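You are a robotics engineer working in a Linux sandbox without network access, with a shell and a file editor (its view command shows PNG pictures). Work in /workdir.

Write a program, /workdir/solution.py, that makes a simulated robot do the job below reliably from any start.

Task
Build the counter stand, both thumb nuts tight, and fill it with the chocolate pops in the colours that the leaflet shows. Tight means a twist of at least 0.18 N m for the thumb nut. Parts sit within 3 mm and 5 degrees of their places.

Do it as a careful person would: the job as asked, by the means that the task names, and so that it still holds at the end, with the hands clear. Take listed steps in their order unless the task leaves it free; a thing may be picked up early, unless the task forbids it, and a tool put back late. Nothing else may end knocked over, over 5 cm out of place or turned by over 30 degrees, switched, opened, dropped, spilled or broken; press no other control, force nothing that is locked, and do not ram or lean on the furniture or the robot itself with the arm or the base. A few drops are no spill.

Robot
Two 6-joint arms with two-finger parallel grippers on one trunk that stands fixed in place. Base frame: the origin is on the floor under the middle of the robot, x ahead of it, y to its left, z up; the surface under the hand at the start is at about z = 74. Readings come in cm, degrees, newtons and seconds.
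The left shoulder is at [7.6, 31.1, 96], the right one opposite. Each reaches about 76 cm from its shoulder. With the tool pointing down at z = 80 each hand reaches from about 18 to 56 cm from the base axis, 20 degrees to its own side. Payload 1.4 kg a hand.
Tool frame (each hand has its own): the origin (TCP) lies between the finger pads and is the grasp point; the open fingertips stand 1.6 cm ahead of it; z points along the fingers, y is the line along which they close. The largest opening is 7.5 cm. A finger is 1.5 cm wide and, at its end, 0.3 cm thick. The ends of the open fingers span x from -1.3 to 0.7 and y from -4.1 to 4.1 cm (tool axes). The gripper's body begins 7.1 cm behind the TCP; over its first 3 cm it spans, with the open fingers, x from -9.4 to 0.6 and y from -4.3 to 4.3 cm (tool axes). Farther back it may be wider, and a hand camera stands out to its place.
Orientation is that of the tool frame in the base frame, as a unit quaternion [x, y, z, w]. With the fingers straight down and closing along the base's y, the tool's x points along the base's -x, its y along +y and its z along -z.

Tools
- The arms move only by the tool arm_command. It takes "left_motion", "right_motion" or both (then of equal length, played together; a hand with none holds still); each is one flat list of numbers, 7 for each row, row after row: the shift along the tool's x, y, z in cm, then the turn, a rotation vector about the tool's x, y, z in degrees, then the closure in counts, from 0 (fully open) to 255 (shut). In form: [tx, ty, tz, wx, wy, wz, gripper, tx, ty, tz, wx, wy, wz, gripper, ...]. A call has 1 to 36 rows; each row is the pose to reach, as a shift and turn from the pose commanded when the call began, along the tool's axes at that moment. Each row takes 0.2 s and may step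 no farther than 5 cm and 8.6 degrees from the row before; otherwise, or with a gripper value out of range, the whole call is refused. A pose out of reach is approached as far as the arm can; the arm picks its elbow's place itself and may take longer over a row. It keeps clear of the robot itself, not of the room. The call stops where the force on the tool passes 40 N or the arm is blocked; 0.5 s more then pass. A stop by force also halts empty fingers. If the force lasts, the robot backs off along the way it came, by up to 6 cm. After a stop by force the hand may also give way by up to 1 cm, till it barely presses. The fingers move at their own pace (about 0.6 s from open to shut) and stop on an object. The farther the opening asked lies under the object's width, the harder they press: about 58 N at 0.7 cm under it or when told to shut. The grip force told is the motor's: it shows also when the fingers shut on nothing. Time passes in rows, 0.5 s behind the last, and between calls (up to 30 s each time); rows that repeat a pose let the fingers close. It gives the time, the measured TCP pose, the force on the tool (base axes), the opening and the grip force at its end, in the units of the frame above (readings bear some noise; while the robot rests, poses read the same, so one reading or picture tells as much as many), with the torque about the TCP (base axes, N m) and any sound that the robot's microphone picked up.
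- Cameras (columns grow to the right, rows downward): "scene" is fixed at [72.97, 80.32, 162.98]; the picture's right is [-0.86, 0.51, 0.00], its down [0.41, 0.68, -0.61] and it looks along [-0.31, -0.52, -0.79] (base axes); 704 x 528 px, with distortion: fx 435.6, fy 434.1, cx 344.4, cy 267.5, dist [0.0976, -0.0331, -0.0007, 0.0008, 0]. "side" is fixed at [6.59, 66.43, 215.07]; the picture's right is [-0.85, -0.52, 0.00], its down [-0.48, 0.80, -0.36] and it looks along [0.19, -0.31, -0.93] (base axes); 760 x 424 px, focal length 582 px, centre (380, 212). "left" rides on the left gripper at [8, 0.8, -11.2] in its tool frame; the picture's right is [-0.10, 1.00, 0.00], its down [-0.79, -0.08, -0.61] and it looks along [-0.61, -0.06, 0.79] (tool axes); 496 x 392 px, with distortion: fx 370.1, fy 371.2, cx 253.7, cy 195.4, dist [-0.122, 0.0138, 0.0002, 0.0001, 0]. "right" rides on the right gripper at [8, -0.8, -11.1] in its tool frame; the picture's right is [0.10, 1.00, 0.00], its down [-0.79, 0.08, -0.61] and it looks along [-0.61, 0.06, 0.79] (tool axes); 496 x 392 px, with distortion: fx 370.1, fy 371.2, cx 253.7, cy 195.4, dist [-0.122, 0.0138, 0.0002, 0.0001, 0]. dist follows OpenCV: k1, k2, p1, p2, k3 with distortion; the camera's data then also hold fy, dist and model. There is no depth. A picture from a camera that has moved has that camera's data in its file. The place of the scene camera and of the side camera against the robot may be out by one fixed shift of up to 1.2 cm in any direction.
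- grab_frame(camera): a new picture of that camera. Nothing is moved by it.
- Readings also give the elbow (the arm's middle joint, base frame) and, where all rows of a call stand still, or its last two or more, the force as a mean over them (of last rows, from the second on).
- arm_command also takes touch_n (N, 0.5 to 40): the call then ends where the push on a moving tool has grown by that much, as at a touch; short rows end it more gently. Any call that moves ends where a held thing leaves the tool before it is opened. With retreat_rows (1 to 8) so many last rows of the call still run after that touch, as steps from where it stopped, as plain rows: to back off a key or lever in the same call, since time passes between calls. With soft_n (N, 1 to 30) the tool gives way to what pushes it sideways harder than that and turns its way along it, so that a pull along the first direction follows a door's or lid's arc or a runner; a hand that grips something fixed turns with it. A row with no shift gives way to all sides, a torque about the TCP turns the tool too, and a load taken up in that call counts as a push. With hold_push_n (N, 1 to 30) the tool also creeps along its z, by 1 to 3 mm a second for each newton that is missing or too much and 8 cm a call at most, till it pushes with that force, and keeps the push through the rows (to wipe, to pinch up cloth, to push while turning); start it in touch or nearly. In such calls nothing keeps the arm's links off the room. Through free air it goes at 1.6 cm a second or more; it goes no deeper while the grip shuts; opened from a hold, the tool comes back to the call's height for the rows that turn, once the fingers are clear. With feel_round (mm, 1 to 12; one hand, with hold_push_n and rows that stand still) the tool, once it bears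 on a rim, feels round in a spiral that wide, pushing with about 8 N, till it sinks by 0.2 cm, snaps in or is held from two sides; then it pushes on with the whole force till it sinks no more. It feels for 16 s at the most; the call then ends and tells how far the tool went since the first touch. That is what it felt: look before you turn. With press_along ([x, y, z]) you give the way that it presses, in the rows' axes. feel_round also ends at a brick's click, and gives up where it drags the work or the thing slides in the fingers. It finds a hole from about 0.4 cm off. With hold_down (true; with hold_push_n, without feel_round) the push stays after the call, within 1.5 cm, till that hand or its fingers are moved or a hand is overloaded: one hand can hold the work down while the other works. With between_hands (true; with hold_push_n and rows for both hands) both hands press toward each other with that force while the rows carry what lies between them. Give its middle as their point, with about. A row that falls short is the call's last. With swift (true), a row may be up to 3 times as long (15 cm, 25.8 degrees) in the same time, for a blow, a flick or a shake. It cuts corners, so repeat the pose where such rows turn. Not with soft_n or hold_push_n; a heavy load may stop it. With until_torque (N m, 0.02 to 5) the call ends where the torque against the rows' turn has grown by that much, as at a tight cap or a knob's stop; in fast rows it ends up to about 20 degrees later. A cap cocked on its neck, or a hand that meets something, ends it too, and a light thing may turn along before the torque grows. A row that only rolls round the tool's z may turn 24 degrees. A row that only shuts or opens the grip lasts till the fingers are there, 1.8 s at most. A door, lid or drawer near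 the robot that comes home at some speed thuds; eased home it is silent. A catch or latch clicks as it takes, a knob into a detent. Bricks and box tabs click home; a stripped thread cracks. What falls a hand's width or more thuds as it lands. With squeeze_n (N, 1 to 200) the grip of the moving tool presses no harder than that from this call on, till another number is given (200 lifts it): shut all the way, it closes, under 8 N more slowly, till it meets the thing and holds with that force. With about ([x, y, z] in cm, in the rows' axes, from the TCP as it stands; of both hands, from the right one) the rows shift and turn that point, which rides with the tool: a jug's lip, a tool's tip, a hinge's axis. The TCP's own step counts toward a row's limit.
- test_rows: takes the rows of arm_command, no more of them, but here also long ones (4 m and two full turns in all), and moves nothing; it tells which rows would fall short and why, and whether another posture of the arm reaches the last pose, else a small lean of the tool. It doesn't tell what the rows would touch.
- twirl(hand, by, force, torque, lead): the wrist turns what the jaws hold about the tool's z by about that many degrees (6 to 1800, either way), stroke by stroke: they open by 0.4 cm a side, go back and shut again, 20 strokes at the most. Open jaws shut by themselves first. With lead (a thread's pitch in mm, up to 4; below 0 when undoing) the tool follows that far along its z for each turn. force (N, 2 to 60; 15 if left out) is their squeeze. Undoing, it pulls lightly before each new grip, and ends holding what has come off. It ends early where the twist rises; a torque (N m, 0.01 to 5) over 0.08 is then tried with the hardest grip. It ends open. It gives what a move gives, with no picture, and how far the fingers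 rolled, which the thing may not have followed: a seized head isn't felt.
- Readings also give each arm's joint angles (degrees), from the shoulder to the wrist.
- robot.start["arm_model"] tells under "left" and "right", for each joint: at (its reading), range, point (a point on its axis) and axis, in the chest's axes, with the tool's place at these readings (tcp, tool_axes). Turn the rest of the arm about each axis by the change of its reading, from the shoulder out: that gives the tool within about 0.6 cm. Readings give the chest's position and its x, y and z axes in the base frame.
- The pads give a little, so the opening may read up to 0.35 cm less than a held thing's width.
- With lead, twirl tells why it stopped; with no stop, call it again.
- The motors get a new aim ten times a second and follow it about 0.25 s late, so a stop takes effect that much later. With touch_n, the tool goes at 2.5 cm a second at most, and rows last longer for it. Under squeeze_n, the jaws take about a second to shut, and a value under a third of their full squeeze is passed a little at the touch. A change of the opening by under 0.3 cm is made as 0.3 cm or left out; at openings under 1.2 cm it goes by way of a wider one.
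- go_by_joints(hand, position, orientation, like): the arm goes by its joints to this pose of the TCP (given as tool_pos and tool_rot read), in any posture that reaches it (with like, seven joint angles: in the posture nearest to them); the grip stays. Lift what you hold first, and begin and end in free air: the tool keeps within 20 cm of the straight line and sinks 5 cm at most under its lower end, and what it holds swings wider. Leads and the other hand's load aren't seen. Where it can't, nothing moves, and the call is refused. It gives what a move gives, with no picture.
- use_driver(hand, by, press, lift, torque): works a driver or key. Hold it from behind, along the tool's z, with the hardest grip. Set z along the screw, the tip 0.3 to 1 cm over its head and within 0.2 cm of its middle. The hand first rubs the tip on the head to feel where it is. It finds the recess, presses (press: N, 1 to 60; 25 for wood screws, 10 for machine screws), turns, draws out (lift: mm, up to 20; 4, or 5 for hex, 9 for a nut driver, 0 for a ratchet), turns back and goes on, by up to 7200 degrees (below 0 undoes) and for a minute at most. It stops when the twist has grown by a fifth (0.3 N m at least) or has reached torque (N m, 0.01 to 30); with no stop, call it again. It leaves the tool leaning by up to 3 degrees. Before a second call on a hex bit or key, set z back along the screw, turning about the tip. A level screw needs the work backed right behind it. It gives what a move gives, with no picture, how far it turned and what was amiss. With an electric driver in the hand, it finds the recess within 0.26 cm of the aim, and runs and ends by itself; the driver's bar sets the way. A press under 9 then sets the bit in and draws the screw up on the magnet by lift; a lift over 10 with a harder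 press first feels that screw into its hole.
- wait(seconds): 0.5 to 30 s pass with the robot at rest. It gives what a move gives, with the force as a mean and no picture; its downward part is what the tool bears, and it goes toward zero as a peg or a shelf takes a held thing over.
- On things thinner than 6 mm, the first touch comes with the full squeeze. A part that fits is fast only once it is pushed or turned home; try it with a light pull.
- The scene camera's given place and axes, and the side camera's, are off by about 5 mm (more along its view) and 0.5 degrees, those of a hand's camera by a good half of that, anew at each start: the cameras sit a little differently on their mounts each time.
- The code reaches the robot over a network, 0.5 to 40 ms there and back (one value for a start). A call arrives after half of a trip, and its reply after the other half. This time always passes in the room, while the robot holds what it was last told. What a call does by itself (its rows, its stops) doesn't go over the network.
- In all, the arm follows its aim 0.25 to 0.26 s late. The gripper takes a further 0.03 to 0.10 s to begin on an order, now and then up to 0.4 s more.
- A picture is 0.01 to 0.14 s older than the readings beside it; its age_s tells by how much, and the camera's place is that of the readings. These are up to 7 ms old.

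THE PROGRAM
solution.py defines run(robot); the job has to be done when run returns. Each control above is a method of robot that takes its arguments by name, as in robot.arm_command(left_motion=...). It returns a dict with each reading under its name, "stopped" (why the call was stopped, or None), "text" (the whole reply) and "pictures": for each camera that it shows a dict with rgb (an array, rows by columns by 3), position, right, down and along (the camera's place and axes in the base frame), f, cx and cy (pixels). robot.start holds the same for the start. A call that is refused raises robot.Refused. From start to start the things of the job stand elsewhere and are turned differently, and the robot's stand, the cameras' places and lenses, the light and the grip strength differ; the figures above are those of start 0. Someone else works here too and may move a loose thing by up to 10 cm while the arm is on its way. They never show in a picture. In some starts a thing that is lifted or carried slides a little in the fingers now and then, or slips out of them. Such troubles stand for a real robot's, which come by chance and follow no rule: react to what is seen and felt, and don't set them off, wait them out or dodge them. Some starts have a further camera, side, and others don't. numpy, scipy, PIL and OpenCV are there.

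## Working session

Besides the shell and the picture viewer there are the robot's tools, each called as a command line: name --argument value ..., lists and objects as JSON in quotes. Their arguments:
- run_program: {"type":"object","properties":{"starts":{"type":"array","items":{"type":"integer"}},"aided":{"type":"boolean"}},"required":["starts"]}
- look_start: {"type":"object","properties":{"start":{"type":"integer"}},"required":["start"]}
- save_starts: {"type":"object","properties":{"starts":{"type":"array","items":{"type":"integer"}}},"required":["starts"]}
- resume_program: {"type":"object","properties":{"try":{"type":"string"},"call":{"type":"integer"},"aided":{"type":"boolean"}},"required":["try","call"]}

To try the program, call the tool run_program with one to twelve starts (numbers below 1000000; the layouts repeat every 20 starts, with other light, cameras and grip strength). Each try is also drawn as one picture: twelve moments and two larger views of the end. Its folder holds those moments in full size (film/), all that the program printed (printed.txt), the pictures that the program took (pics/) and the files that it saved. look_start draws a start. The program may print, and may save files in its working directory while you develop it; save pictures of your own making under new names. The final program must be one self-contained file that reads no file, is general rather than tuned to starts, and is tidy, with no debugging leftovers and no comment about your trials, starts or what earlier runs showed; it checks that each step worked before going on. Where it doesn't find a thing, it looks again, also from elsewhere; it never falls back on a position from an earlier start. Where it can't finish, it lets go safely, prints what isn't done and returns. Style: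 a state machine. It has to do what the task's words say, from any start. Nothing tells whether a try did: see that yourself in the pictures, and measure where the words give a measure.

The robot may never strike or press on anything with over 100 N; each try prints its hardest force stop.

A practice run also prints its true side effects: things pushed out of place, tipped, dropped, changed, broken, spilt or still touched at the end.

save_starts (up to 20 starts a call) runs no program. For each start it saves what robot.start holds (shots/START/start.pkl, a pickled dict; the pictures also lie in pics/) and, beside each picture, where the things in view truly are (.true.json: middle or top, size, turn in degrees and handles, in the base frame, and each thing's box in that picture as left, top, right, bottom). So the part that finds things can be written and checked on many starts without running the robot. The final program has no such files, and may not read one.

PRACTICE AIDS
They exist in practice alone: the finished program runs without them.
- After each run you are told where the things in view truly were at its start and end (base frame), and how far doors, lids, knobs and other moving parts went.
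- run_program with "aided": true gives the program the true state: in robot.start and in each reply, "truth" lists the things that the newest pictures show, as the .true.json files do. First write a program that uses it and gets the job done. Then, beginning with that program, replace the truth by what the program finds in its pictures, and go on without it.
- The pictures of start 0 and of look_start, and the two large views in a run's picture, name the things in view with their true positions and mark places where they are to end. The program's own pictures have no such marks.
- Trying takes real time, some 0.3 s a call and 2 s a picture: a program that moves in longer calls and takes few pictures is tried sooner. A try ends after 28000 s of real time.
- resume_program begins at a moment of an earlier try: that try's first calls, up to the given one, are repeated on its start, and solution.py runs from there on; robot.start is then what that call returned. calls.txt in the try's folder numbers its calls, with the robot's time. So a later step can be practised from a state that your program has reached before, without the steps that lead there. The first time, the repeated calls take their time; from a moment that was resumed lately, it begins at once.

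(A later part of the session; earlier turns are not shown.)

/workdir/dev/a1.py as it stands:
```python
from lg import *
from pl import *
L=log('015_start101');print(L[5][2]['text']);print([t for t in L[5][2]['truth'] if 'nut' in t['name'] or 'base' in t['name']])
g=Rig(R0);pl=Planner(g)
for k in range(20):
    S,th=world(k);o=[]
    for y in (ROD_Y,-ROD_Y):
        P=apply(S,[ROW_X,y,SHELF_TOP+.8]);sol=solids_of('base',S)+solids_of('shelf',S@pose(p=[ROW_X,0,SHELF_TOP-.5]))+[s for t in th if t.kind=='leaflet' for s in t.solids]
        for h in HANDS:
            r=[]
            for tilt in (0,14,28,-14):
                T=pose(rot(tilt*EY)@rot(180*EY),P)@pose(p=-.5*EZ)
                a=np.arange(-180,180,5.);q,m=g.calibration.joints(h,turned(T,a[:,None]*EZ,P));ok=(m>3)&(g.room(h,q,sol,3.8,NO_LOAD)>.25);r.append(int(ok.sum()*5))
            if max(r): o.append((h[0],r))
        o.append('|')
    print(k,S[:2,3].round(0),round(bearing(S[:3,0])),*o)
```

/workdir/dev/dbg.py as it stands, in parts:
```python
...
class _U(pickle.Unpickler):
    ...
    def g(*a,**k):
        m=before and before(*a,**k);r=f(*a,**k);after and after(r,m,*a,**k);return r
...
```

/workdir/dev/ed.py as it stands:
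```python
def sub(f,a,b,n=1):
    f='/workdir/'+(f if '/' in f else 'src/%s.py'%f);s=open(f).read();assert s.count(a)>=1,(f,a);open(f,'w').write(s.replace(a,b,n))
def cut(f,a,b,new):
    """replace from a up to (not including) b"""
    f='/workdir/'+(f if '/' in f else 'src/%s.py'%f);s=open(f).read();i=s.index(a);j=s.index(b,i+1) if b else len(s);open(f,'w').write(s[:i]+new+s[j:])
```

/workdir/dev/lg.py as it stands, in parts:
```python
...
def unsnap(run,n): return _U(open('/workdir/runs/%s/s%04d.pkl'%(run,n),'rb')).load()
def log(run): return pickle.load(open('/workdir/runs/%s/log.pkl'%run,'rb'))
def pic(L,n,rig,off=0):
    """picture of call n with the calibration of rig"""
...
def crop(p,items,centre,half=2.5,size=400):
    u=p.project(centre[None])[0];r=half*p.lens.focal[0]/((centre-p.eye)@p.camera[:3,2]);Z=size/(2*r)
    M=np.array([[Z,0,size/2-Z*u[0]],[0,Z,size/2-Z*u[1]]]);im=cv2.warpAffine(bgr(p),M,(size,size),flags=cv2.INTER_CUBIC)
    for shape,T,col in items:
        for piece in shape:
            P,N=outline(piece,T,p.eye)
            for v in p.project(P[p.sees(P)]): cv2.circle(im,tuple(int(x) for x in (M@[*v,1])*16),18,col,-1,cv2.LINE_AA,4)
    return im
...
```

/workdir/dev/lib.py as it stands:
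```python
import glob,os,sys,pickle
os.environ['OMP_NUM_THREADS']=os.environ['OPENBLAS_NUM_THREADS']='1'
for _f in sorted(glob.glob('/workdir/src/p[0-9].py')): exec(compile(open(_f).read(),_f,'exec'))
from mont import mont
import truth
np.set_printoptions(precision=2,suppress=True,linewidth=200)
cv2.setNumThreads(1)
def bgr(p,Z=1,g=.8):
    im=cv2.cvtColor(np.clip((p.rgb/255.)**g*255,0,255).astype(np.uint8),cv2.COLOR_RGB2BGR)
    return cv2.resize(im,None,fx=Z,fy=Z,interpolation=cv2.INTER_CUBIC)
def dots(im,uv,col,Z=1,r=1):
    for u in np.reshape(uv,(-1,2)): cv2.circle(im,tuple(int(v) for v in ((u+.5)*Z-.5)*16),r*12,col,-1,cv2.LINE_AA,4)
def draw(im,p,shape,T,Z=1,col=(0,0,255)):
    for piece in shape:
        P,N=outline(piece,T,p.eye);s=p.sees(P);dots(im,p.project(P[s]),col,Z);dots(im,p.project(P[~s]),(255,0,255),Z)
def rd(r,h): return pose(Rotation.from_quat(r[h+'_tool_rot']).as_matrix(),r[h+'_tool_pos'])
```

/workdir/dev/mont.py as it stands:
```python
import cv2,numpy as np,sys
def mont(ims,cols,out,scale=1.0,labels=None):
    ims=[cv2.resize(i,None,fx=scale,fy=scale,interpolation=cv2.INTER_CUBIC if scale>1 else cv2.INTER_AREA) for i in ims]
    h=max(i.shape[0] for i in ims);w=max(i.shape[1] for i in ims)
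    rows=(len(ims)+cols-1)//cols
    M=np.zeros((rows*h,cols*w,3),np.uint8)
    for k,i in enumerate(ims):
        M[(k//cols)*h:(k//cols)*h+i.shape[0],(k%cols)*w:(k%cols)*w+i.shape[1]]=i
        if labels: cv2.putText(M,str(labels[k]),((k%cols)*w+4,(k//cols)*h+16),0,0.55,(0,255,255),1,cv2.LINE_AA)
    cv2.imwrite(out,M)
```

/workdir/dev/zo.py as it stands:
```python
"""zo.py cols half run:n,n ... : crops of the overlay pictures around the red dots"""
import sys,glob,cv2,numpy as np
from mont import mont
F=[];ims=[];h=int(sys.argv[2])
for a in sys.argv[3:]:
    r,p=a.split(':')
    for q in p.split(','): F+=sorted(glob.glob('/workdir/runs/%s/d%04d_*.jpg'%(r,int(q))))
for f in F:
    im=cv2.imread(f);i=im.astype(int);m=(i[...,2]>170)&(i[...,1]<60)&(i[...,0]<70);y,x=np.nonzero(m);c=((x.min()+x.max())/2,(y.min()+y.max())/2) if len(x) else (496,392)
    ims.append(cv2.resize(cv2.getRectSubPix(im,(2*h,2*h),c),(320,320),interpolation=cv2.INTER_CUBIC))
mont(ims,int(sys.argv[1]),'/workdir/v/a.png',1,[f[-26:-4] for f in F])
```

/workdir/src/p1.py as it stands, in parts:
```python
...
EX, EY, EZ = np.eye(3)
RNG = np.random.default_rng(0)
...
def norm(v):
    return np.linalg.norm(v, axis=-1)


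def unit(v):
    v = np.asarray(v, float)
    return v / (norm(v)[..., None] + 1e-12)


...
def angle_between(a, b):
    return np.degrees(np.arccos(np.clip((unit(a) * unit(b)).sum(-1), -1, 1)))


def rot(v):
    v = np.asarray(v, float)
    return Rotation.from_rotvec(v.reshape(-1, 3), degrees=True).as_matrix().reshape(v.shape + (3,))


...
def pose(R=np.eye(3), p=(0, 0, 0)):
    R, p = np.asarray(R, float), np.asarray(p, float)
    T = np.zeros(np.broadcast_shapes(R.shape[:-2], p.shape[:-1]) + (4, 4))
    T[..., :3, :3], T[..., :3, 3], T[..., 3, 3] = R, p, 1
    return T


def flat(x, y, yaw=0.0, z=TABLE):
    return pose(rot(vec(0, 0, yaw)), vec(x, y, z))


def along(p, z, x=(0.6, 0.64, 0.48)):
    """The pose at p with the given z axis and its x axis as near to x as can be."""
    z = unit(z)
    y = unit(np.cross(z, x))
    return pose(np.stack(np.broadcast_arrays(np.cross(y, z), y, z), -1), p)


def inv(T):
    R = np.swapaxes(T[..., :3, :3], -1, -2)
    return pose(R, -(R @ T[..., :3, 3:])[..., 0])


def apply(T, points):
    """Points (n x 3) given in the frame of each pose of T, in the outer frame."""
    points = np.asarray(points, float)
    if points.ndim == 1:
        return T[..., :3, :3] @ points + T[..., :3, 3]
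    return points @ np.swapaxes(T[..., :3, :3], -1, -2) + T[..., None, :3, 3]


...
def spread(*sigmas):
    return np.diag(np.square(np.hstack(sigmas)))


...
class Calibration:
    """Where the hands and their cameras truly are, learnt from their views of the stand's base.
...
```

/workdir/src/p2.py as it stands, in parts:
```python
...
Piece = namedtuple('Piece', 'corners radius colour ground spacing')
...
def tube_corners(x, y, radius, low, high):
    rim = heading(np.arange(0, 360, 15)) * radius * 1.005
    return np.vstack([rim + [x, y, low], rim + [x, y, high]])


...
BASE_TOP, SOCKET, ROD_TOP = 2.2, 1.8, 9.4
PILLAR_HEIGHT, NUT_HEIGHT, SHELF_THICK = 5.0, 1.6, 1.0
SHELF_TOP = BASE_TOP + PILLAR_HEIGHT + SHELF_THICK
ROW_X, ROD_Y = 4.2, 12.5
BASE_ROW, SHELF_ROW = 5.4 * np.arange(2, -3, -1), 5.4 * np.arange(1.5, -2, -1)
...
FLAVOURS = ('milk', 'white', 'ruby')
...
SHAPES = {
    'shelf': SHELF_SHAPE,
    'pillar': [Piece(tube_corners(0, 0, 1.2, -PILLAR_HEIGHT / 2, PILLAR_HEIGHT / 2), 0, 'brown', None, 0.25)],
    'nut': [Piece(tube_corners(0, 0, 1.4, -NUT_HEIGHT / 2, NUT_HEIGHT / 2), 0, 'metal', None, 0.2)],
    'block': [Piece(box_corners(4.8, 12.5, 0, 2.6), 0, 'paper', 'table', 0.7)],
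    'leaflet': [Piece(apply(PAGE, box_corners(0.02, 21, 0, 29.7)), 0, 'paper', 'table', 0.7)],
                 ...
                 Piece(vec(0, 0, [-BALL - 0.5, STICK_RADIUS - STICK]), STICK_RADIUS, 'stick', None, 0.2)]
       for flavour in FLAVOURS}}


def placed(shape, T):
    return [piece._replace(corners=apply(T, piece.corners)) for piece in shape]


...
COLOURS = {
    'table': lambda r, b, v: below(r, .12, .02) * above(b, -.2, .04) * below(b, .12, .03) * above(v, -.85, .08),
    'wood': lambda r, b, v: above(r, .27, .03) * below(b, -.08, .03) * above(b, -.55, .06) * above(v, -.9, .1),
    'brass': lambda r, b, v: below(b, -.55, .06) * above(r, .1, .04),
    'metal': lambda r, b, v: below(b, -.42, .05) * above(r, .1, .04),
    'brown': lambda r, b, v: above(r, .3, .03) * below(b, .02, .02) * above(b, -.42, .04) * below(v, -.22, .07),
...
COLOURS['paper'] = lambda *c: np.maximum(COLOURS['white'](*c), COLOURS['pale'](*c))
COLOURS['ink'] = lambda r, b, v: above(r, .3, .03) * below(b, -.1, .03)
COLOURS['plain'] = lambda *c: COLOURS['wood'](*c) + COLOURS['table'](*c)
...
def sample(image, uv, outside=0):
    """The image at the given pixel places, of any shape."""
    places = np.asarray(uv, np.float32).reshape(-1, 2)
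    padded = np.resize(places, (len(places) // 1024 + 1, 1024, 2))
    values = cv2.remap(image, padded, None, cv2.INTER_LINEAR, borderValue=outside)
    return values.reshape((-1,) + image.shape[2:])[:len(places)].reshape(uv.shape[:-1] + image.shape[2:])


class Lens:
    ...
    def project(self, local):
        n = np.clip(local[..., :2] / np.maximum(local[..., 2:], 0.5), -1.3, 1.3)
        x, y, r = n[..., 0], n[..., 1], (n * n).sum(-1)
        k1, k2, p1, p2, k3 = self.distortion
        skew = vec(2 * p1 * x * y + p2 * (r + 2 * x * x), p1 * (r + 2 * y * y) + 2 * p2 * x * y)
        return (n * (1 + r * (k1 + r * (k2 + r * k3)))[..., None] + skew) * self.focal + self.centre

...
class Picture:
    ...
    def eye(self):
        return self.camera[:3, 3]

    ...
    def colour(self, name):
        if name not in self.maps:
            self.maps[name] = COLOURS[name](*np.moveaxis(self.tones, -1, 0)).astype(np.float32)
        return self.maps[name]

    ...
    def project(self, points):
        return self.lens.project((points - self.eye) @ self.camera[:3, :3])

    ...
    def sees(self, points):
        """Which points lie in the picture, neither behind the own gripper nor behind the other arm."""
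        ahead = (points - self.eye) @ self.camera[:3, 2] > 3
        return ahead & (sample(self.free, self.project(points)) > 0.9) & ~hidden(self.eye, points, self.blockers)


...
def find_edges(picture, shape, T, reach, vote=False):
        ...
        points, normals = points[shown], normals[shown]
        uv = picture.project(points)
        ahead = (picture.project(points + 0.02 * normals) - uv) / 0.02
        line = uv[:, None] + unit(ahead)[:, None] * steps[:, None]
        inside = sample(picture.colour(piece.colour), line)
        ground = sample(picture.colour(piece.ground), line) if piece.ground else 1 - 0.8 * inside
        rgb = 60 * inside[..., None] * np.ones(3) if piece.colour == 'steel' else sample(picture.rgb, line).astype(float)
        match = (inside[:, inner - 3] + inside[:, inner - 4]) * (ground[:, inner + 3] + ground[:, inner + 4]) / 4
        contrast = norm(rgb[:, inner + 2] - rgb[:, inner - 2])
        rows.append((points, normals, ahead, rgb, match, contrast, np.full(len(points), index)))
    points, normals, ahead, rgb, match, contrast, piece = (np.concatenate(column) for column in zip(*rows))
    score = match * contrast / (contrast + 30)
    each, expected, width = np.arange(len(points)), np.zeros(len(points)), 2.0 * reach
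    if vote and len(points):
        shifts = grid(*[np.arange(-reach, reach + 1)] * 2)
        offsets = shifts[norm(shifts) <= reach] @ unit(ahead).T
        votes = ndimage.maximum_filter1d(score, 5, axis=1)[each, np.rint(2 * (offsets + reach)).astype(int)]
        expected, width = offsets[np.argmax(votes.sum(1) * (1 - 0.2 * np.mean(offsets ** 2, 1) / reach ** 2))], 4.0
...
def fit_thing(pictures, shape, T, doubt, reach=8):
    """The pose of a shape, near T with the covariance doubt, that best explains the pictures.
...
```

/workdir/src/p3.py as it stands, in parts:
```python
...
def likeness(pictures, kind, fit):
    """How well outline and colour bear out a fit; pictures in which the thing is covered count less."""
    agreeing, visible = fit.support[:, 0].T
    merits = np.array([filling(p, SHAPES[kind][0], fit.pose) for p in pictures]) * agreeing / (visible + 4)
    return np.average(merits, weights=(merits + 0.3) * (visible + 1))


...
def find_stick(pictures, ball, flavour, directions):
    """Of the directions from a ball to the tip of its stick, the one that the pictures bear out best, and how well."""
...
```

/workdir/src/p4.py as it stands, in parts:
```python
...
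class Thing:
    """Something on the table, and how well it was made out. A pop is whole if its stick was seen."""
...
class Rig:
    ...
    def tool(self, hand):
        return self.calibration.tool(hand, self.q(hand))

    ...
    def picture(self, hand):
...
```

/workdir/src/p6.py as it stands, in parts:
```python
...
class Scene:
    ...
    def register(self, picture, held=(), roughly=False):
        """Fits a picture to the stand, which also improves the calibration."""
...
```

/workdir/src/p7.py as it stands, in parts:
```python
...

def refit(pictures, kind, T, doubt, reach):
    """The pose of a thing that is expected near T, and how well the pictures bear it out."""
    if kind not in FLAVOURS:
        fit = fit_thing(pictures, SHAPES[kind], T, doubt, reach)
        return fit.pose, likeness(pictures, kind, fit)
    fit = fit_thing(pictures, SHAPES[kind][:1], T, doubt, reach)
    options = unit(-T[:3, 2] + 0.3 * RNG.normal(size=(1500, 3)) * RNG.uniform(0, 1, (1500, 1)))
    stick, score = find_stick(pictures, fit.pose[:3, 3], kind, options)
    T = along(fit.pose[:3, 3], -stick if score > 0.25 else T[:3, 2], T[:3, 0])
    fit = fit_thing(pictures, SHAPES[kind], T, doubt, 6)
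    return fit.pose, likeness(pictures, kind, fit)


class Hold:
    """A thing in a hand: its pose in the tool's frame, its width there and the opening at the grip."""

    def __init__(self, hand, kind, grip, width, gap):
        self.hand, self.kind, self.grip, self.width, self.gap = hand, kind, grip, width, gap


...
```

```bash
cd /workdir/dev; sed -i 's/pose(p=-.5\*EZ)/pose(p=-1.3*EZ)/; s/>.25)/>.1)/; s/^L=log.*//; s/(0,14,28,-14)/(0,7,14,21,28,42)/' a1.py; python a1.py
```

```text
0 [44. 22.] 1 ('l', [240, 245, 165, 130, 105, 45]) | ('l', [215, 125, 100, 85, 80, 40]) ('r', [0, 0, 0, 10, 20, 20]) |
1 [49. 12.] 3 ('l', [240, 140, 115, 85, 75, 40]) | ('l', [0, 0, 5, 20, 30, 15]) ('r', [0, 0, 5, 20, 30, 30]) |
2 [51. 21.] 0 ('l', [130, 100, 85, 75, 65, 30]) | ('l', [5, 30, 40, 40, 45, 20]) |
3 [42. 28.] -1 ('l', [245, 245, 165, 120, 105, 50]) | ('l', [240, 245, 165, 120, 100, 50]) ('r', [0, 0, 0, 0, 0, 5]) |
4 [44. 10.] 0 ('l', [245, 245, 160, 110, 95, 45]) | ('l', [20, 30, 50, 50, 45, 25]) ('r', [95, 80, 80, 55, 50, 50]) |
5 [44. 40.] 0 ('l', [190, 120, 100, 80, 70, 35]) | ('l', [240, 245, 170, 125, 105, 50]) |
6 [48. 29.] 0 ('l', [195, 120, 100, 95, 90, 40]) | ('l', [175, 120, 95, 90, 85, 35]) |
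7 [44.  8.] 2 ('l', [240, 245, 165, 115, 90, 55]) | ('l', [0, 15, 30, 30, 40, 20]) ('r', [125, 100, 85, 65, 50, 50]) |
8 [50. 16.] -7 ('l', [110, 90, 85, 80, 65, 30]) | ('l', [0, 30, 40, 40, 40, 20]) ('r', [0, 0, 0, 10, 20, 20]) |
9 [55. 13.] -2 ('l', [0, 30, 40, 35, 30, 20]) | ('l', [0, 0, 0, 0, 0, 5]) |
10 [50.  8.] 1 ('l', [125, 100, 90, 60, 50, 30]) | ('l', [0, 0, 0, 0, 0, 5]) ('r', [0, 10, 25, 35, 30, 30]) |
11 [38. 32.] 180 ('l', [245, 255, 260, 245, 240, 100]) ('r', [0, 0, 5, 15, 20, 25]) | ('l', [245, 250, 260, 240, 240, 95]) |
12 [50. 30.] 10 ('l', [210, 125, 100, 95, 80, 40]) | ('l', [65, 60, 65, 65, 60, 30]) |
13 [44. 30.] 0 ('l', [240, 220, 145, 105, 100, 45]) | ('l', [240, 220, 145, 105, 100, 45]) |
14 [49. 25.] 0 ('l', [190, 120, 100, 90, 85, 40]) | ('l', [90, 80, 70, 70, 70, 35]) |
15 [44. 10.] 0 ('l', [245, 245, 160, 110, 95, 45]) | ('l', [20, 30, 50, 50, 45, 25]) ('r', [95, 80, 80, 55, 50, 50]) |
16 [38. 32.] 1 ('l', [240, 250, 250, 165, 120, 55]) | ('l', [245, 245, 255, 170, 130, 60]) |
17 [49. 14.] -1 ('l', [235, 130, 100, 90, 70, 40]) | ('l', [0, 5, 25, 35, 40, 20]) ('r', [0, 0, 15, 20, 30, 35]) |
18 [44. 16.] 1 ('l', [240, 245, 180, 135, 110, 50]) | ('l', [120, 95, 85, 70, 65, 35]) ('r', [0, 20, 30, 35, 45, 45]) |
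19 [44. 10.] 0 ('l', [245, 245, 160, 110, 95, 45]) | ('l', [20, 30, 50, 50, 45, 25]) ('r', [95, 80, 80, 55, 50, 50]) |
```

```bash
cd /workdir/dev; sed -i 's/(0,7,14,21,28,42)/(-70,-56,-42,-28,-14,0,14,28,42,56,70)/; s/T=pose(rot(tilt\*EY)@rot(180\*EY),P)@pose(p=-1.3\*EZ)/T=pose(rot(tilt*EY)@rot(180*EY),P+.3*EZ)@pose(p=-.9*EZ)/' a1.py; python a1.py
```

```text
0 [44. 22.] 1 ('l', [120, 165, 195, 215, 230, 240, 170, 115, 50, 15, 0]) | ('l', [95, 150, 190, 210, 230, 215, 100, 85, 40, 30, 0]) ('r', [140, 140, 120, 80, 0, 0, 0, 20, 20, 0, 0]) |
1 [49. 12.] 3 ('l', [125, 175, 195, 215, 230, 240, 115, 75, 40, 5, 0]) ('r', [25, 0, 0, 0, 0, 0, 0, 0, 0, 0, 0]) | ('l', [90, 115, 140, 110, 0, 0, 5, 30, 15, 10, 0]) ('r', [135, 140, 135, 110, 0, 0, 5, 30, 30, 5, 0]) |
2 [51. 21.] 0 ('l', [120, 160, 180, 200, 230, 135, 85, 70, 30, 10, 0]) | ('l', [95, 125, 155, 145, 0, 5, 40, 45, 20, 20, 0]) ('r', [130, 115, 90, 0, 0, 0, 0, 0, 0, 0, 0]) |
3 [42. 28.] -1 ('l', [105, 150, 195, 215, 225, 245, 170, 110, 50, 25, 0]) | ('l', [105, 145, 195, 215, 230, 240, 165, 105, 50, 30, 0]) ('r', [130, 120, 95, 0, 0, 0, 0, 0, 5, 0, 0]) |
4 [44. 10.] 0 ('l', [120, 175, 195, 215, 225, 245, 160, 100, 50, 5, 0]) ('r', [40, 60, 0, 0, 0, 0, 0, 0, 0, 0, 0]) | ('l', [90, 130, 160, 150, 60, 20, 50, 50, 25, 20, 0]) ('r', [145, 170, 180, 190, 225, 95, 80, 50, 45, 5, 0]) |
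5 [44. 40.] 0 ('l', [100, 145, 190, 210, 230, 190, 105, 75, 35, 30, 0]) | ('l', [120, 160, 195, 215, 230, 240, 170, 115, 50, 15, 0]) ('r', [70, 0, 0, 0, 0, 0, 0, 0, 0, 0, 0]) |
6 [48. 29.] 0 ('l', [110, 150, 185, 210, 230, 200, 100, 90, 40, 20, 0]) | ('l', [105, 145, 185, 205, 230, 175, 100, 85, 35, 25, 0]) ('r', [115, 90, 20, 0, 0, 0, 0, 0, 0, 0, 0]) |
7 [44.  8.] 2 ('l', [130, 180, 200, 215, 230, 240, 170, 95, 55, 5, 0]) ('r', [60, 75, 35, 0, 0, 0, 0, 0, 0, 0, 0]) | ('l', [85, 125, 145, 135, 0, 0, 30, 35, 20, 20, 0]) ('r', [145, 170, 180, 195, 230, 125, 85, 50, 45, 5, 0]) |
8 [50. 16.] -7 ('l', [120, 160, 180, 190, 230, 110, 85, 65, 30, 15, 0]) | ('l', [100, 130, 155, 145, 0, 0, 40, 40, 20, 20, 0]) ('r', [145, 140, 125, 95, 0, 0, 0, 20, 20, 0, 0]) |
9 [55. 13.] -2 ('l', [120, 155, 155, 145, 0, 0, 40, 30, 20, 5, 0]) | ('l', [85, 110, 105, 0, 0, 0, 0, 0, 5, 0, 0]) ('r', [135, 125, 95, 0, 0, 0, 0, 0, 0, 5, 0]) |
10 [50.  8.] 1 ('l', [130, 170, 180, 195, 230, 130, 85, 55, 30, 5, 0]) ('r', [45, 50, 0, 0, 0, 0, 0, 0, 0, 0, 0]) | ('l', [70, 100, 105, 0, 0, 0, 0, 0, 5, 5, 0]) ('r', [135, 150, 150, 130, 0, 0, 25, 30, 30, 5, 0]) |
11 [38. 32.] 180 ('l', [50, 135, 185, 210, 230, 245, 260, 245, 100, 30, 0]) ('r', [145, 145, 135, 105, 0, 0, 5, 20, 25, 15, 0]) | ('l', [55, 135, 190, 210, 230, 245, 260, 245, 90, 45, 0]) |
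12 [50. 30.] 10 ('l', [120, 160, 190, 210, 230, 215, 100, 85, 40, 15, 0]) | ('l', [100, 135, 170, 180, 190, 65, 65, 60, 30, 25, 0]) ('r', [85, 50, 0, 0, 0, 0, 0, 0, 0, 0, 0]) |
13 [44. 30.] 0 ('l', [105, 150, 200, 215, 230, 240, 150, 105, 45, 25, 0]) | ('l', [105, 150, 200, 215, 230, 240, 150, 105, 45, 25, 0]) ('r', [120, 105, 70, 0, 0, 0, 0, 0, 0, 0, 0]) |
14 [49. 25.] 0 ('l', [115, 155, 185, 210, 230, 195, 100, 85, 40, 15, 0]) | ('l', [100, 135, 175, 185, 225, 90, 70, 65, 35, 25, 0]) ('r', [120, 105, 70, 0, 0, 0, 0, 0, 0, 0, 0]) |
15 [44. 10.] 0 ('l', [120, 175, 195, 215, 225, 245, 160, 100, 50, 5, 0]) ('r', [40, 60, 0, 0, 0, 0, 0, 0, 0, 0, 0]) | ('l', [90, 130, 160, 150, 60, 20, 50, 50, 25, 20, 0]) ('r', [145, 170, 180, 190, 225, 95, 80, 50, 45, 5, 0]) |
16 [38. 32.] 1 ('l', [100, 145, 195, 210, 230, 240, 250, 125, 60, 35, 0]) | ('l', [100, 150, 195, 215, 225, 245, 255, 140, 65, 30, 0]) ('r', [130, 115, 90, 0, 0, 0, 0, 0, 0, 0, 0]) |
17 [49. 14.] -1 ('l', [130, 170, 190, 215, 225, 235, 105, 75, 40, 10, 0]) ('r', [15, 0, 0, 0, 0, 0, 0, 0, 0, 0, 0]) | ('l', [95, 120, 150, 130, 0, 0, 25, 40, 20, 15, 0]) ('r', [145, 145, 140, 115, 0, 0, 15, 30, 35, 0, 0]) |
18 [44. 16.] 1 ('l', [125, 170, 195, 215, 230, 240, 180, 115, 50, 15, 0]) ('r', [25, 0, 0, 0, 0, 0, 0, 0, 0, 0, 0]) | ('l', [95, 145, 180, 195, 230, 120, 85, 70, 35, 30, 0]) ('r', [145, 155, 150, 140, 0, 0, 30, 45, 45, 0, 0]) |
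19 [44. 10.] 0 ('l', [120, 175, 195, 215, 225, 245, 160, 100, 50, 5, 0]) ('r', [40, 60, 0, 0, 0, 0, 0, 0, 0, 0, 0]) | ('l', [90, 130, 160, 150, 60, 20, 50, 50, 25, 20, 0]) ('r', [145, 170, 180, 190, 225, 95, 80, 50, 45, 5, 0]) |
```

```bash
cd /workdir/dev; cat > a2.py <<'E'
from lg import *
ims=[]
for run,n in(('013_start100',279),('013_start101',258),('013_start103',282)):
    j=unsnap(run,n);L=log(run);best=[]
    for k in range(150,len(L)):
        if L[k][0]=='grab_frame':
            p=pic(L,k,j.rig)
            for c in [apply(j.scene.stand,[ROW_X,y,SHELF_TOP+1.8]) for y in SHELF_ROW]+[apply(j.scene.stand,[-ROW_X,y,BASE_TOP+1.8]) for y in BASE_ROW]:
                if p.sees(c[None])[0] and k>n-60: best.append((norm(c-p.eye)/unit(p.eye-c)[2],k,p,c))
    best.sort(key=lambda b:b[0])
    for d,k,p,c in best[:4]: ims.append(crop(p,[],c,1.5,300));print(run,k,round(norm(c-p.eye),1))
mont(ims,4,'/workdir/v/a.png')
E
python a2.py; grep -h -B14 LOWER ../runs/013_start100/dbg.txt | grep -E 'slide|LOWER' | cut -c1-130 | sed -n 1,45p
```

```text
013_start100 272 25.5
013_start100 267 14.2
013_start100 245 15.7
013_start100 240 16.7
013_start101 230 15.2
013_start101 209 16.3
013_start101 230 17.9
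013_start101 209 19.0
013_start103 254 30.8
013_start103 260 28.4
013_start103 249 15.1
013_start103 229 15.4
[122 202s]   slide left aim-now [-0.2   0.54 -0.1  -0.02 -0.1  -0.46] at [46.18 34.07 87.35] F [ 1. -1.  0.]
[123 203s]   slide left aim-now [-0.13  0.52 -0.06 -0.02 -0.05 -0.43] at [46.17 33.97 86.92] F [ 0.  0. -0.]
[124 204s]   slide left aim-now [-0.1   0.49 -0.07 -0.08 -0.05 -0.37] at [46.21 34.   86.27] F [-0. -1. -0.]
[125 206s]   slide left aim-now [-0.03  0.58 -0.2  -0.09 -0.12 -0.46] at [46.19 34.07 85.48] F [ 1. -0. -0.]
[126 207s]   slide left aim-now [-0.01  0.63 -0.16 -0.13 -0.04 -0.37] at [46.2  33.96 84.38] F [0. 0. 0.]
[127 208s]   slide left aim-now [ 0.16  0.67 -0.26 -0.17 -0.08 -0.39] at [46.22 34.03 83.41] F [ 0. -0.  0.]
[128 209s]   slide left aim-now [ 0.11  0.83 -0.13 -0.17  0.03 -0.38] at [46.17 33.9  82.39] F [-1.  0.  1.]
[129 210s]   slide left aim-now [ 0.16  0.84 -0.19 -0.14 -0.01 -0.42] at [46.13 34.01 81.65] F [-1. -1.  0.]
[130 211s]   slide left aim-now [ 0.19  0.89 -0.2  -0.13 -0.03 -0.33] at [46.13 34.03 81.17] F [-0.  0.  1.]
[131 212s]   slide left aim-now [ 0.22  0.94 -0.21 -0.14 -0.03 -0.4 ] at [46.15 34.01 80.99] F [-0.  1. -0.]
[132 213s]   slide left aim-now [ 0.11  0.63 -0.14 -0.15 -0.03 -0.35] at [46.15 34.02 80.69] F [-0.  0. -0.]
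[133 214s]   slide left aim-now [ 0.09  0.82 -0.21 -0.17 -0.05 -0.42] at [46.18 34.03 80.5 ] F [ 0. -0.  2.]
[134 214s]   slide left aim-now [ 0.06  0.98 -0.23 -0.2  -0.06 -0.64] at [46.18 34.03 80.47] F [-2.  0.  4.]
[135 215s]   slide left aim-now [-0.    1.1  -0.15 -0.23 -0.07 -0.85] at [46.19 34.03 80.43] F [-2. -0.  4.]
[135 215s] LOWER pillar -0.03 mouth 7.20 [-0.08  0.19  0.07 -0.04 -0.02  0.03]
[168 265s]   slide left aim-now [ 0.43  0.76  0.18 -0.01  0.1  -0.49] at [46.7   9.19 87.63] F [0. 0. 1.]
[169 266s]   slide left aim-now [ 0.47  0.95  0.14 -0.08  0.15 -0.5 ] at [46.78  9.13 87.38] F [-1.  0.  0.]
[170 267s]   slide left aim-now [ 0.25  0.58  0.07 -0.07  0.08 -0.41] at [46.73  9.23 86.99] F [ 1.  0. -0.]
[171 268s]   slide left aim-now [ 0.4   0.6   0.08 -0.07  0.14 -0.41] at [46.73  9.13 86.54] F [ 1. -0.  0.]
[172 269s]   slide left aim-now [ 0.4   0.79  0.03 -0.08  0.14 -0.5 ] at [46.73  9.17 85.96] F [-1.  1.  1.]
[173 270s]   slide left aim-now [ 0.49  0.85  0.13 -0.03  0.18 -0.46] at [46.67  9.14 84.91] F [-2.  1.  1.]
[174 271s]   slide left aim-now [ 0.45  0.85  0.04 -0.11  0.13 -0.52] at [46.78  9.21 83.97] F [ 0.  0. -0.]
[175 272s]   slide left aim-now [ 0.47  0.98  0.   -0.14  0.14 -0.64] at [46.77  9.18 83.08] F [ 1. -0.  1.]
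[176 273s]   slide left aim-now [ 0.46  0.97 -0.03 -0.17  0.11 -0.56] at [46.77  9.2  82.01] F [ 0. -1.  0.]
[177 274s]   slide left aim-now [ 0.31  0.9  -0.11 -0.21  0.12 -0.61] at [46.77  9.18 81.46] F [0. 0. 0.]
[178 275s]   slide left aim-now [ 0.26  1.   -0.15 -0.31  0.01 -0.53] at [46.84  9.29 81.09] F [-2.  1.  1.]
[179 276s]   slide left aim-now [ 0.25  1.03  0.04 -0.33  0.09 -0.71] at [46.78  9.14 81.02] F [ 0. -0.  1.]
[180 277s]   slide left aim-now [ 0.21  1.07  0.14 -0.35  0.11 -0.81] at [46.77  9.15 80.86] F [0. 0. 1.]
[181 278s]   slide left aim-now [ 0.24  1.21  0.15 -0.37  0.13 -0.88] at [46.76  9.14 80.68] F [ 1. -1.  0.]
[181 278s] LOWER pillar 0.40 mouth 7.20 [ 0.    0.2   0.08 -0.04  0.04 -0.4 ]
[188 286s]   slide left aim-now [ 0.23  0.53 -0.07 -0.01  0.11 -0.49] at [46.66  9.23 88.27] F [-2.  1. -0.]
[189 286s]   slide left aim-now [ 0.38  0.81 -0.05 -0.02  0.14 -0.72] at [46.7   9.19 88.25] F [0. 1. 1.]
[190 287s]   slide left aim-now [ 0.49  0.9  -0.07 -0.01  0.13 -0.67] at [46.68  9.22 87.94] F [-0.  0. -0.]
[191 288s]   slide left aim-now [ 0.32  0.37 -0.13  0.05  0.11 -0.55] at [46.63  9.23 87.57] F [-0.  0.  0.]
[192 289s]   slide left aim-now [ 0.22  0.77  0.29 -0.07  0.13 -0.63] at [46.8  9.2 87.4] F [ 0.  0. -0.]
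[193 290s]   slide left aim-now [ 0.29  0.49  0.45 -0.06  0.11 -0.77] at [46.73  9.23 87.19] F [-0.  1.  1.]
[194 291s]   slide left aim-now [ 0.14  0.54  0.37 -0.02  0.2  -0.63] at [46.68  9.13 86.5 ] F [ 3. -1. -0.]
[195 292s]   slide left aim-now [ 0.09  0.49  0.26 -0.04  0.14 -0.58] at [46.71  9.23 85.66] F [-0.  0. -0.]
[196 293s]   slide left aim-now [ 0.02  0.45  0.2  -0.05  0.11 -0.66] at [46.72  9.24 84.74] F [1. 0. 1.]
[197 294s]   slide left aim-now [ 0.21  0.49  0.22 -0.    0.07 -0.6 ] at [46.66  9.26 83.67] F [ 0. -1.  0.]
[198 295s]   slide left aim-now [ 0.12  0.4   0.27  0.    0.1  -0.56] at [46.68  9.2  82.63] F [-2.  1.  1.]
[199 297s]   slide left aim-now [ 0.14  0.35  0.19 -0.02  0.06 -0.58] at [46.71  9.25 81.75] F [-1.  0.  1.]
[200 298s]   slide left aim-now [ 0.1   0.31  0.26  0.02  0.15 -0.79] at [46.67  9.14 81.5 ] F [-2.  2.  2.]
[201 298s]   slide left aim-now [ 0.1   0.29  0.31 -0.    0.09 -0.93] at [46.72  9.24 81.4 ] F [ 1.  0. -0.]
[201 298s] LOWER pillar 1.12 mouth 7.20 [-0.02 -0.05  0.07 -0.02 -0.03 -1.12]
```

View /workdir/v/a.png

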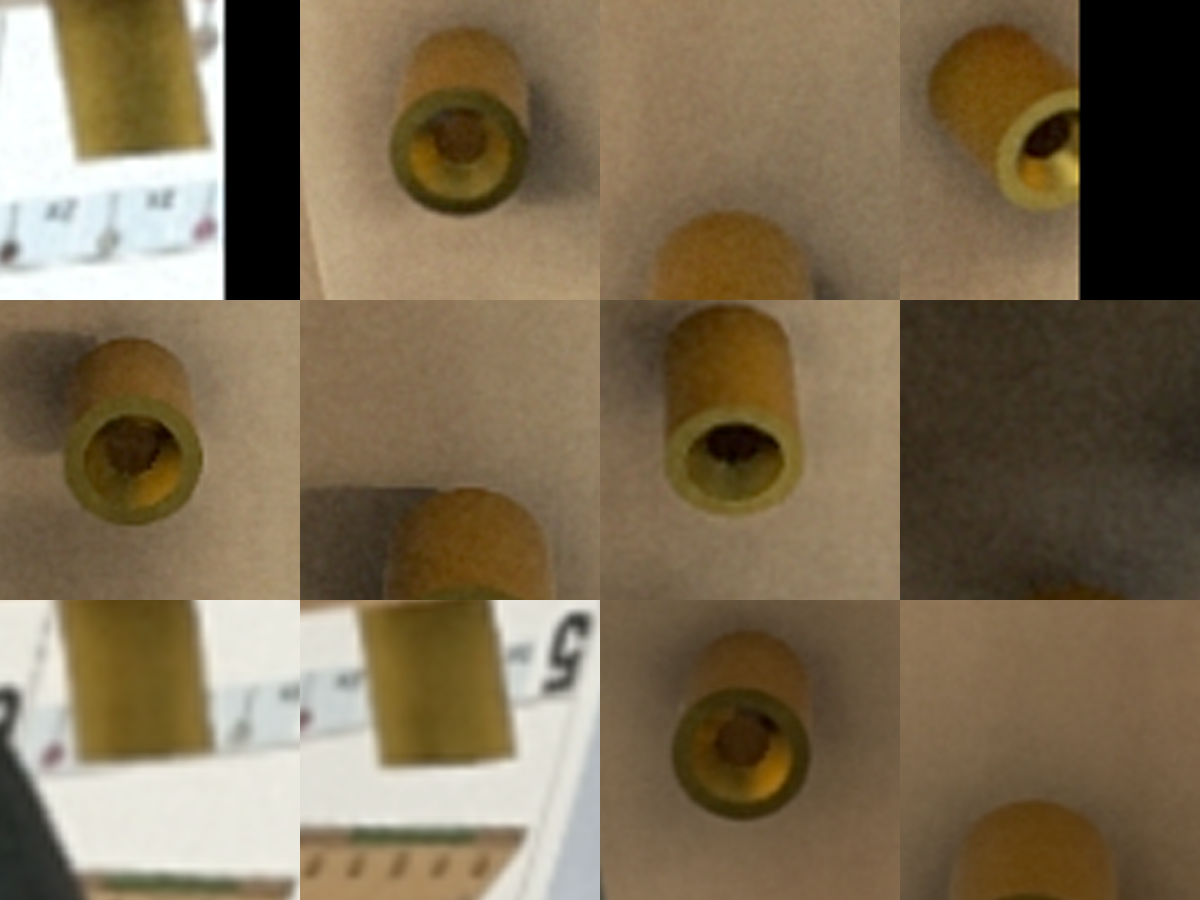

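```bash
cd /workdir/dev; for r in 100 101 103; do echo $r; grep -E 'STATE|refit nut|LOWER nut|PLAN nut' ../runs/013_start$r/dbg.txt | tail -9 | cut -c1-150; done; python zo.py 5 130 013_start100:272,279,284 013_start101:236,240,245 013_start103:260,266,271; ls ../runs/013_start101/d02* ../runs/013_start103/d02* | sed 's/.*start//' | tr '\n' ' '
```

```text
100
[267 368s] STATE pick nut
[267 368s] PLAN nut [42.58 -0.24 74.91] left 33.51  w 2.80 tilt 35 35
[272 383s]  refit nut [-0.41  1.24 -0.64  0.06  0.02 -0.12] 0.77
[279 390s]  refit nut [ 4.04  7.42  0.02  0.04  0.19 -0.15] 0.41
[279 390s] STATE put nut
[284 401s]  refit nut [-1.63 -7.53  0.15  0.35  0.18 -0.12] 0.67
[288 405s]  refit nut [ 0.69 -1.1  -0.    0.08  0.14 -0.02] 0.64
[297 413s] LOWER nut 0.88 mouth 1.20 [-0.91  0.4   0.29 -0.09 -0.1  -0.88]
[297 413s] STATE screw nut
101
[230 321s] STATE pick nut
[230 321s] PLAN nut [41.52 55.56 74.52] left 33.73  w 2.80 tilt 14 14
[234 329s]  refit nut [-0.2   0.31 -0.25  0.21 -0.14  0.03] 0.83
[242 337s]  refit nut [ 0.54 -0.38 -0.01  0.07 -0.03  0.07] 0.74
[242 337s] STATE put nut
[247 345s]  refit nut [-1.6   3.02 -0.   -0.38  0.09  0.32] 0.58
[251 348s]  refit nut [ 1.45 -0.67 -0.   -0.03 -0.04  0.01] 0.63
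[258 355s] LOWER nut 1.19 mouth 1.20 [ 0.06  0.25 -0.05 -0.05 -0.04 -1.19]
[258 355s] STATE screw nut
103
[254 372s]  refit nut [-0.35  0.65  1.28  0.17  0.17 -0.06] 0.64
[260 380s]  refit nut [-0.78  1.18  0.03  0.34  0.1  -0.16] 0.49
[260 380s] STATE put nut
[265 392s]  refit nut [-7.72  5.65 -0.12 -0.24  0.05 -0.21] 0.58
[270 396s]  refit nut [-2.43 -0.99  0.   -0.09 -0.04  0.01] 0.54
[272 396s]  refit nut [-0.52 -0.29  0.01  0.01 -0.03 -0.  ] 0.55
[274 396s]  refit nut [ 0.54 -0.05  0.01 -0.01 -0.03 -0.  ] 0.51
[282 405s] LOWER nut 1.06 mouth 1.20 [-0.27  0.23 -0.02 -0.02 -0.07 -1.06]
[282 405s] STATE screw nut
101/d0201_left.jpg 101/d0209_left.jpg 101/d0209_right.jpg 101/d0230_left.jpg 101/d0230_right.jpg 101/d0234_left.jpg 101/d0242_left.jpg 101/d0247_left.jpg 101/d0247_right.jpg 101/d0251_left.jpg 101/d0251_right.jpg 103/d0214_left.jpg 103/d0214_right.jpg 103/d0229_left.jpg 103/d0229_right.jpg 103/d0249_left.jpg 103/d0249_right.jpg 103/d0254_left.jpg 103/d0260_left.jpg 103/d0265_left.jpg 103/d0265_right.jpg 103/d0270_left.jpg 103/d0270_right.jpg 103/d0272_left.jpg 103/d0272_right.jpg 103/d0274_left.jpg 103/d0274_right.jpg 
```

View /workdir/v/a.png

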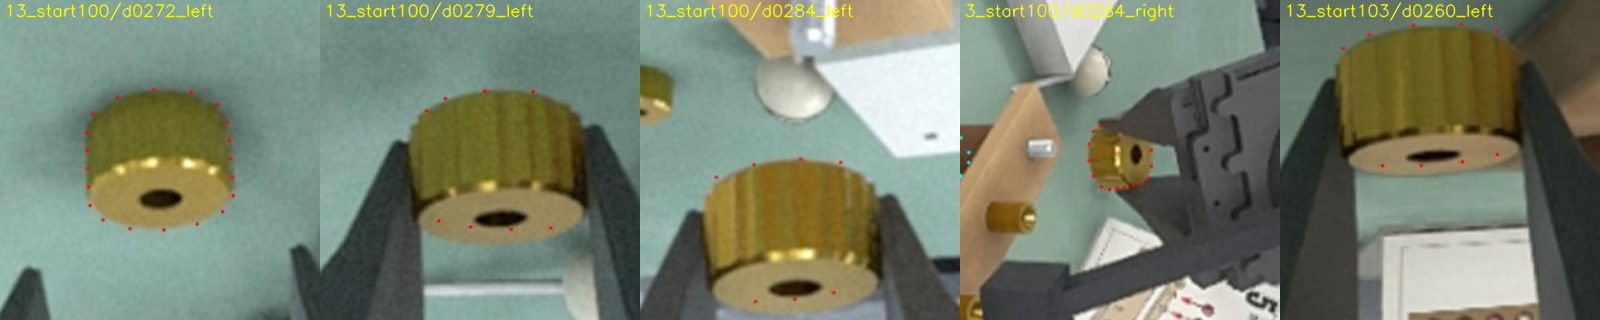

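```bash
cd /workdir/dev; cat > e1.py <<'E'
from ed import *
sub('p2',"""    'nut': [Piece(tube_corners(0, 0, 1.4, -NUT_HEIGHT / 2, NUT_HEIGHT / 2), 0, 'metal', None, 0.2)],
""","""    'nut': [Piece(tube_corners(0, 0, 1.25, 0.15 - NUT_HEIGHT / 2, NUT_HEIGHT / 2 - 0.15), 0.15, 'metal', None, 0.15)],
""")
sub('p2',"""def placed(shape, T):""","""CLOSE_SHAPES = {**SHAPES, 'nut': [SHAPES['nut'][0]._replace(colour='gleam')]}


def placed(shape, T):""")
sub('p2',"""       for flavour in FLAVOURS}}


CLOSE""","""       for flavour in FLAVOURS}}
CLOSE""")
sub('p2',"""COLOURS['ink']""","""COLOURS['gleam'] = lambda *c: np.maximum(COLOURS['metal'](*c), 0.7 * COLOURS['wood'](*c))
COLOURS['ink']""")
sub('p2',"""        contrast = norm(rgb[:, inner + 2] - rgb[:, inner - 2])
""","""        if not piece.ground and piece.colour != 'dark':
            match *= 1 - sample(picture.colour('dark'), line)[:, inner + 6]
        contrast = norm(rgb[:, inner + 2] - rgb[:, inner - 2])
""")
cut('p7','def refit(','class Hold','''def refit(pictures, kind, T, doubt, reach):
    """The pose of a thing that is expected near T, its doubt, and how well the pictures bear it out."""
    if kind in FLAVOURS:
        ball = fit_thing(pictures, SHAPES[kind][:1], T, doubt, reach).pose[:3, 3]
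        turns = RNG.multivariate_normal(np.zeros(3), doubt[:3, :3], 1500) * RNG.uniform(0, 2.5, (1500, 1))
        stick, score = find_stick(pictures, ball, kind, -rot(turns) @ T[:3, 2])
        T, reach = along(ball, -stick if score > 0.25 else T[:3, 2], T[:3, 0]), 6
    fit = fit_thing(pictures, CLOSE_SHAPES[kind], T, doubt, reach)
    return fit.pose, fit.doubt, likeness(pictures, kind, fit)


''')
E
python e1.py; cat > a3.py <<'E'
from lg import *
def rotd(R,d): A=np.kron(np.eye(2),R);return A@d@A.T
def tr(L,n):
    T=[t for r in L[n-1:n+1] for t in r[2].get('truth') or []];b=[t for t in T if t['name']=='stand base'][0];S=flat(*b['centre'][:2],b['yaw']+90)
    t=max((t for t in T if 'nut' in t['name']),key=lambda t:t['centre'][2]);return apply(inv(S),np.array(t['centre'])),t['tilt']
ims=[]
for run,s,e,ns in(('013_start100',279,297,(284,288)),('013_start101',242,258,(247,251)),('013_start103',260,282,(265,270))):
    L=log(run);j0=unsnap(run,s);j=unsnap(run,e);g=j.rig;sc=j.scene;h=j.hands.hold.hand;grip=j0.hands.hold.grip;grip[1,3]=0
    p=pic(L,s,g);p.doubt=Calibration.SCATTER;tool=g.tool(h)
    T,D,m=refit([p],'nut',tool@grip,rotd(tool[:3,:3],spread([1.5,5,1.5],[.3,.05,.3])),14);grip=inv(tool)@T;print(run,grip[:3,3],grip[:3,2],m);ims.append(crop(p,[(SHAPES['nut'],T,(0,0,255))],T[:3,3],2.5,300))
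    for n in ns:
        w=pic(L,n-1,g);o=pic(L,n,g);tool=g.tool(h);held=[Thing('nut',tool@grip)];print(sc.register(w,held),end=' ');o.doubt=Calibration.SCATTER
        T,D,m=refit([o],'nut',tool@grip,rotd(tool[:3,:3],spread([1.5,5,1.5],[.3,.05,.3])),14)
        T2,D2,m2=refit([w],'nut',T,D+spread([.3]*3,[.1]*3),8)
        print(apply(inv(sc.stand),T[:3,3]),'%.1f %.2f'%(angle_between(T[:3,2],EZ),m),apply(inv(sc.stand),T2[:3,3]),'%.1f %.2f'%(angle_between(T2[:3,2],EZ),m2),tr(L,n),np.sqrt(np.diag(D)))
        ims+=[crop(o,[(SHAPES['nut'],T,(0,0,255))],T[:3,3],2.5,300),crop(w,[(SHAPES['nut'],T2,(0,0,255))],T[:3,3],2.5,300)]
mont(ims,5,'/workdir/v/a.png')
E
python a3.py
```

```text
013_start100 [ 0.2  -0.    1.16] [-0.56 -0.02 -0.83] 0.6135506853461266
True [ 4.29 11.96 13.1 ] 9.1 0.59 [ 4.24 12.08 13.01] 9.5 0.82 (array([ 4.21, 12.03, 13.  ]), 9) [1.26 0.73 1.46 0.09 0.2  0.08]
True [ 3.99 12.15 12.41] 8.8 0.55 [ 3.93 12.33 12.32] 8.8 0.71 (array([ 3.92, 12.33, 12.3 ]), 7) [1.34 0.79 1.46 0.08 0.21 0.08]
013_start101 [ 0.35 -0.01  1.1 ] [-0.21  0.   -0.98] 0.8405458294984066
True [ 4.05 12.74 13.36] 2.7 0.85 [ 3.89 12.8  13.32] 2.1 0.58 (array([ 3.97, 12.71, 13.4 ]), 0) [1.24 2.   1.43 0.15 0.04 0.15]
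True [ 4.23 12.51 11.86] 4.8 0.71 [ 4.08 12.56 11.76] 3.2 0.53 (array([ 4.16, 12.5 , 11.9 ]), 3) [1.27 2.04 1.44 0.16 0.04 0.14]
013_start103 [ 0.29 -0.01  1.16] [-0.65  0.   -0.76] 0.6754064624373978
True [ 4.   12.06 12.57] 13.4 0.63 [ 3.93 12.01 12.61] 12.5 0.60 (array([ 4.1 , 11.67, 12.8 ]), 1) [0.62 0.59 1.45 0.09 0.18 0.08]
True [ 4.42 12.36 12.24] 15.2 0.53 [ 4.22 12.12 12.23] 14.8 0.61 (array([ 4.29, 11.98, 12.2 ]), 12) [0.99 0.76 1.44 0.09 0.2  0.06]
```

View /workdir/v/a.png

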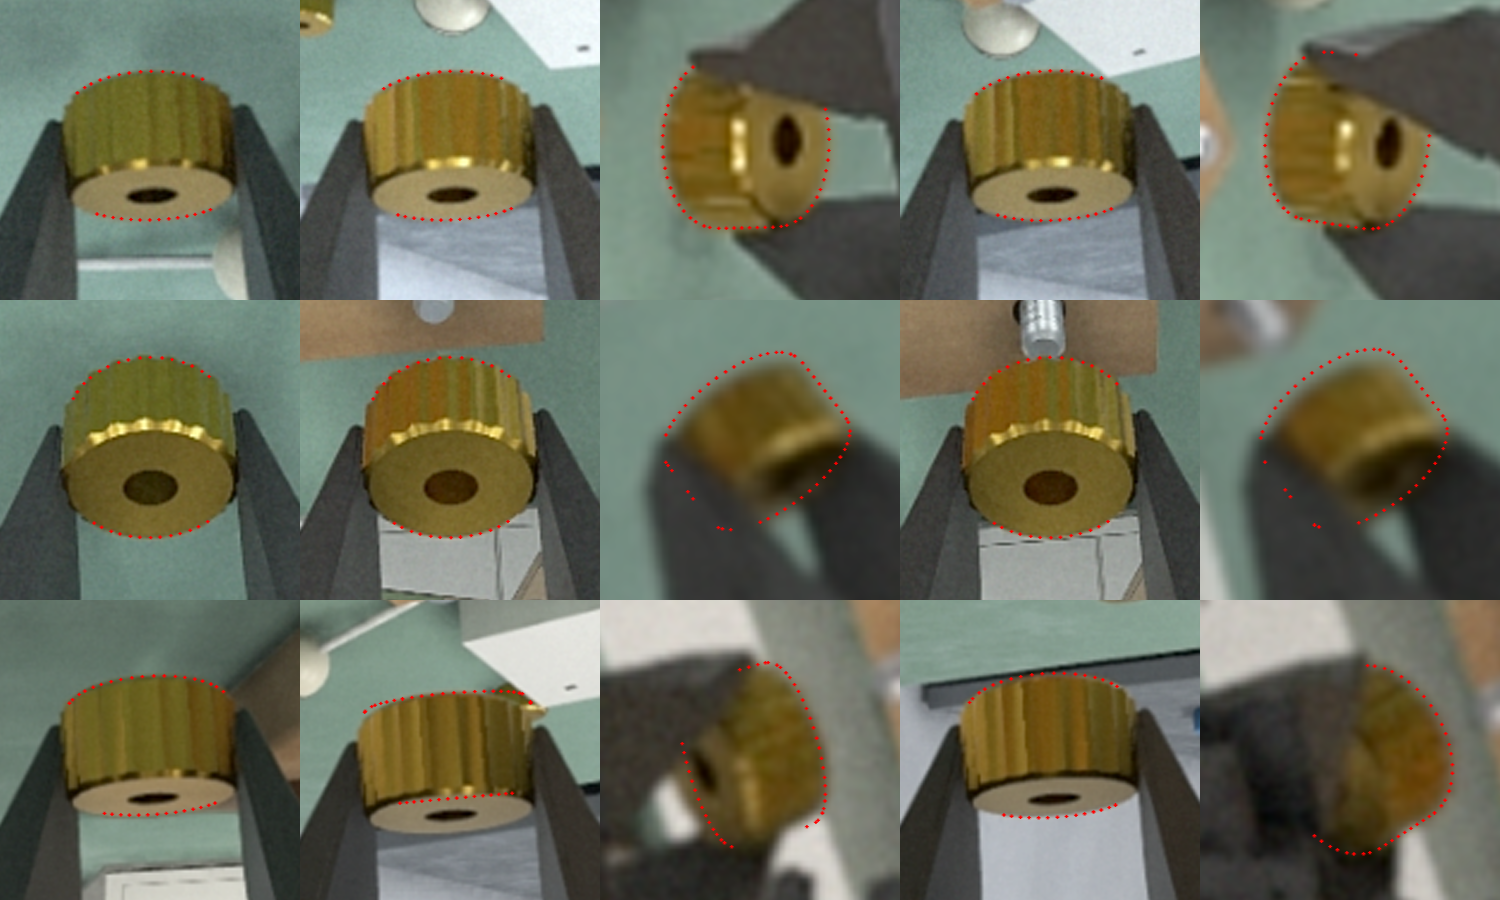

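```bash
cd /workdir/dev; cat > a4.py <<'E'
from lg import *
for run,s,ns in(('013_start100',279,(279,284)),('013_start101',242,(242,247)),('013_start103',260,(260,265,270))):
    L=log(run);j=unsnap(run,s);g=j.rig;h=j.hands.hold.hand;grip=j.hands.hold.grip
    for n in ns:
        p=pic(L,n,g);T=g.tool(h)@grip;c=T[:3,3];up=T[:3,2];out=unit(np.cross(np.cross(up,p.eye-c),up));side=np.cross(up,out)
        P=c+.8*up+.7*side+np.array([.2,-.2,-.6])[:,None]*out;print(run,n,*sample(p.tones,p.project(P)))
E
python a4.py
```

```text
013_start100 279 [ 0.36 -0.36 -0.25] [ 0.35 -0.38 -0.27] [ 0.35 -0.36 -0.26]
013_start100 284 [ 0.36 -0.39 -0.14] [ 0.36 -0.37 -0.13] [ 0.35 -0.35 -0.12]
013_start101 242 [ 0.39 -0.87 -0.68] [ 0.42 -0.81 -0.64] [ 0.41 -0.8  -0.62]
013_start101 247 [ 0.42 -0.91 -0.67] [ 0.41 -0.86 -0.64] [ 0.41 -0.88 -0.64]
013_start103 260 [ 0.37 -0.25 -0.09] [ 0.37 -0.25 -0.1 ] [ 0.36 -0.24 -0.1 ]
013_start103 265 [ 0.32 -0.16 -0.14] [ 0.32 -0.15 -0.12] [ 0.31 -0.15 -0.12]
013_start103 270 [ 0.32 -0.15 -0.17] [ 0.32 -0.14 -0.17] [ 0.32 -0.14 -0.17]
```

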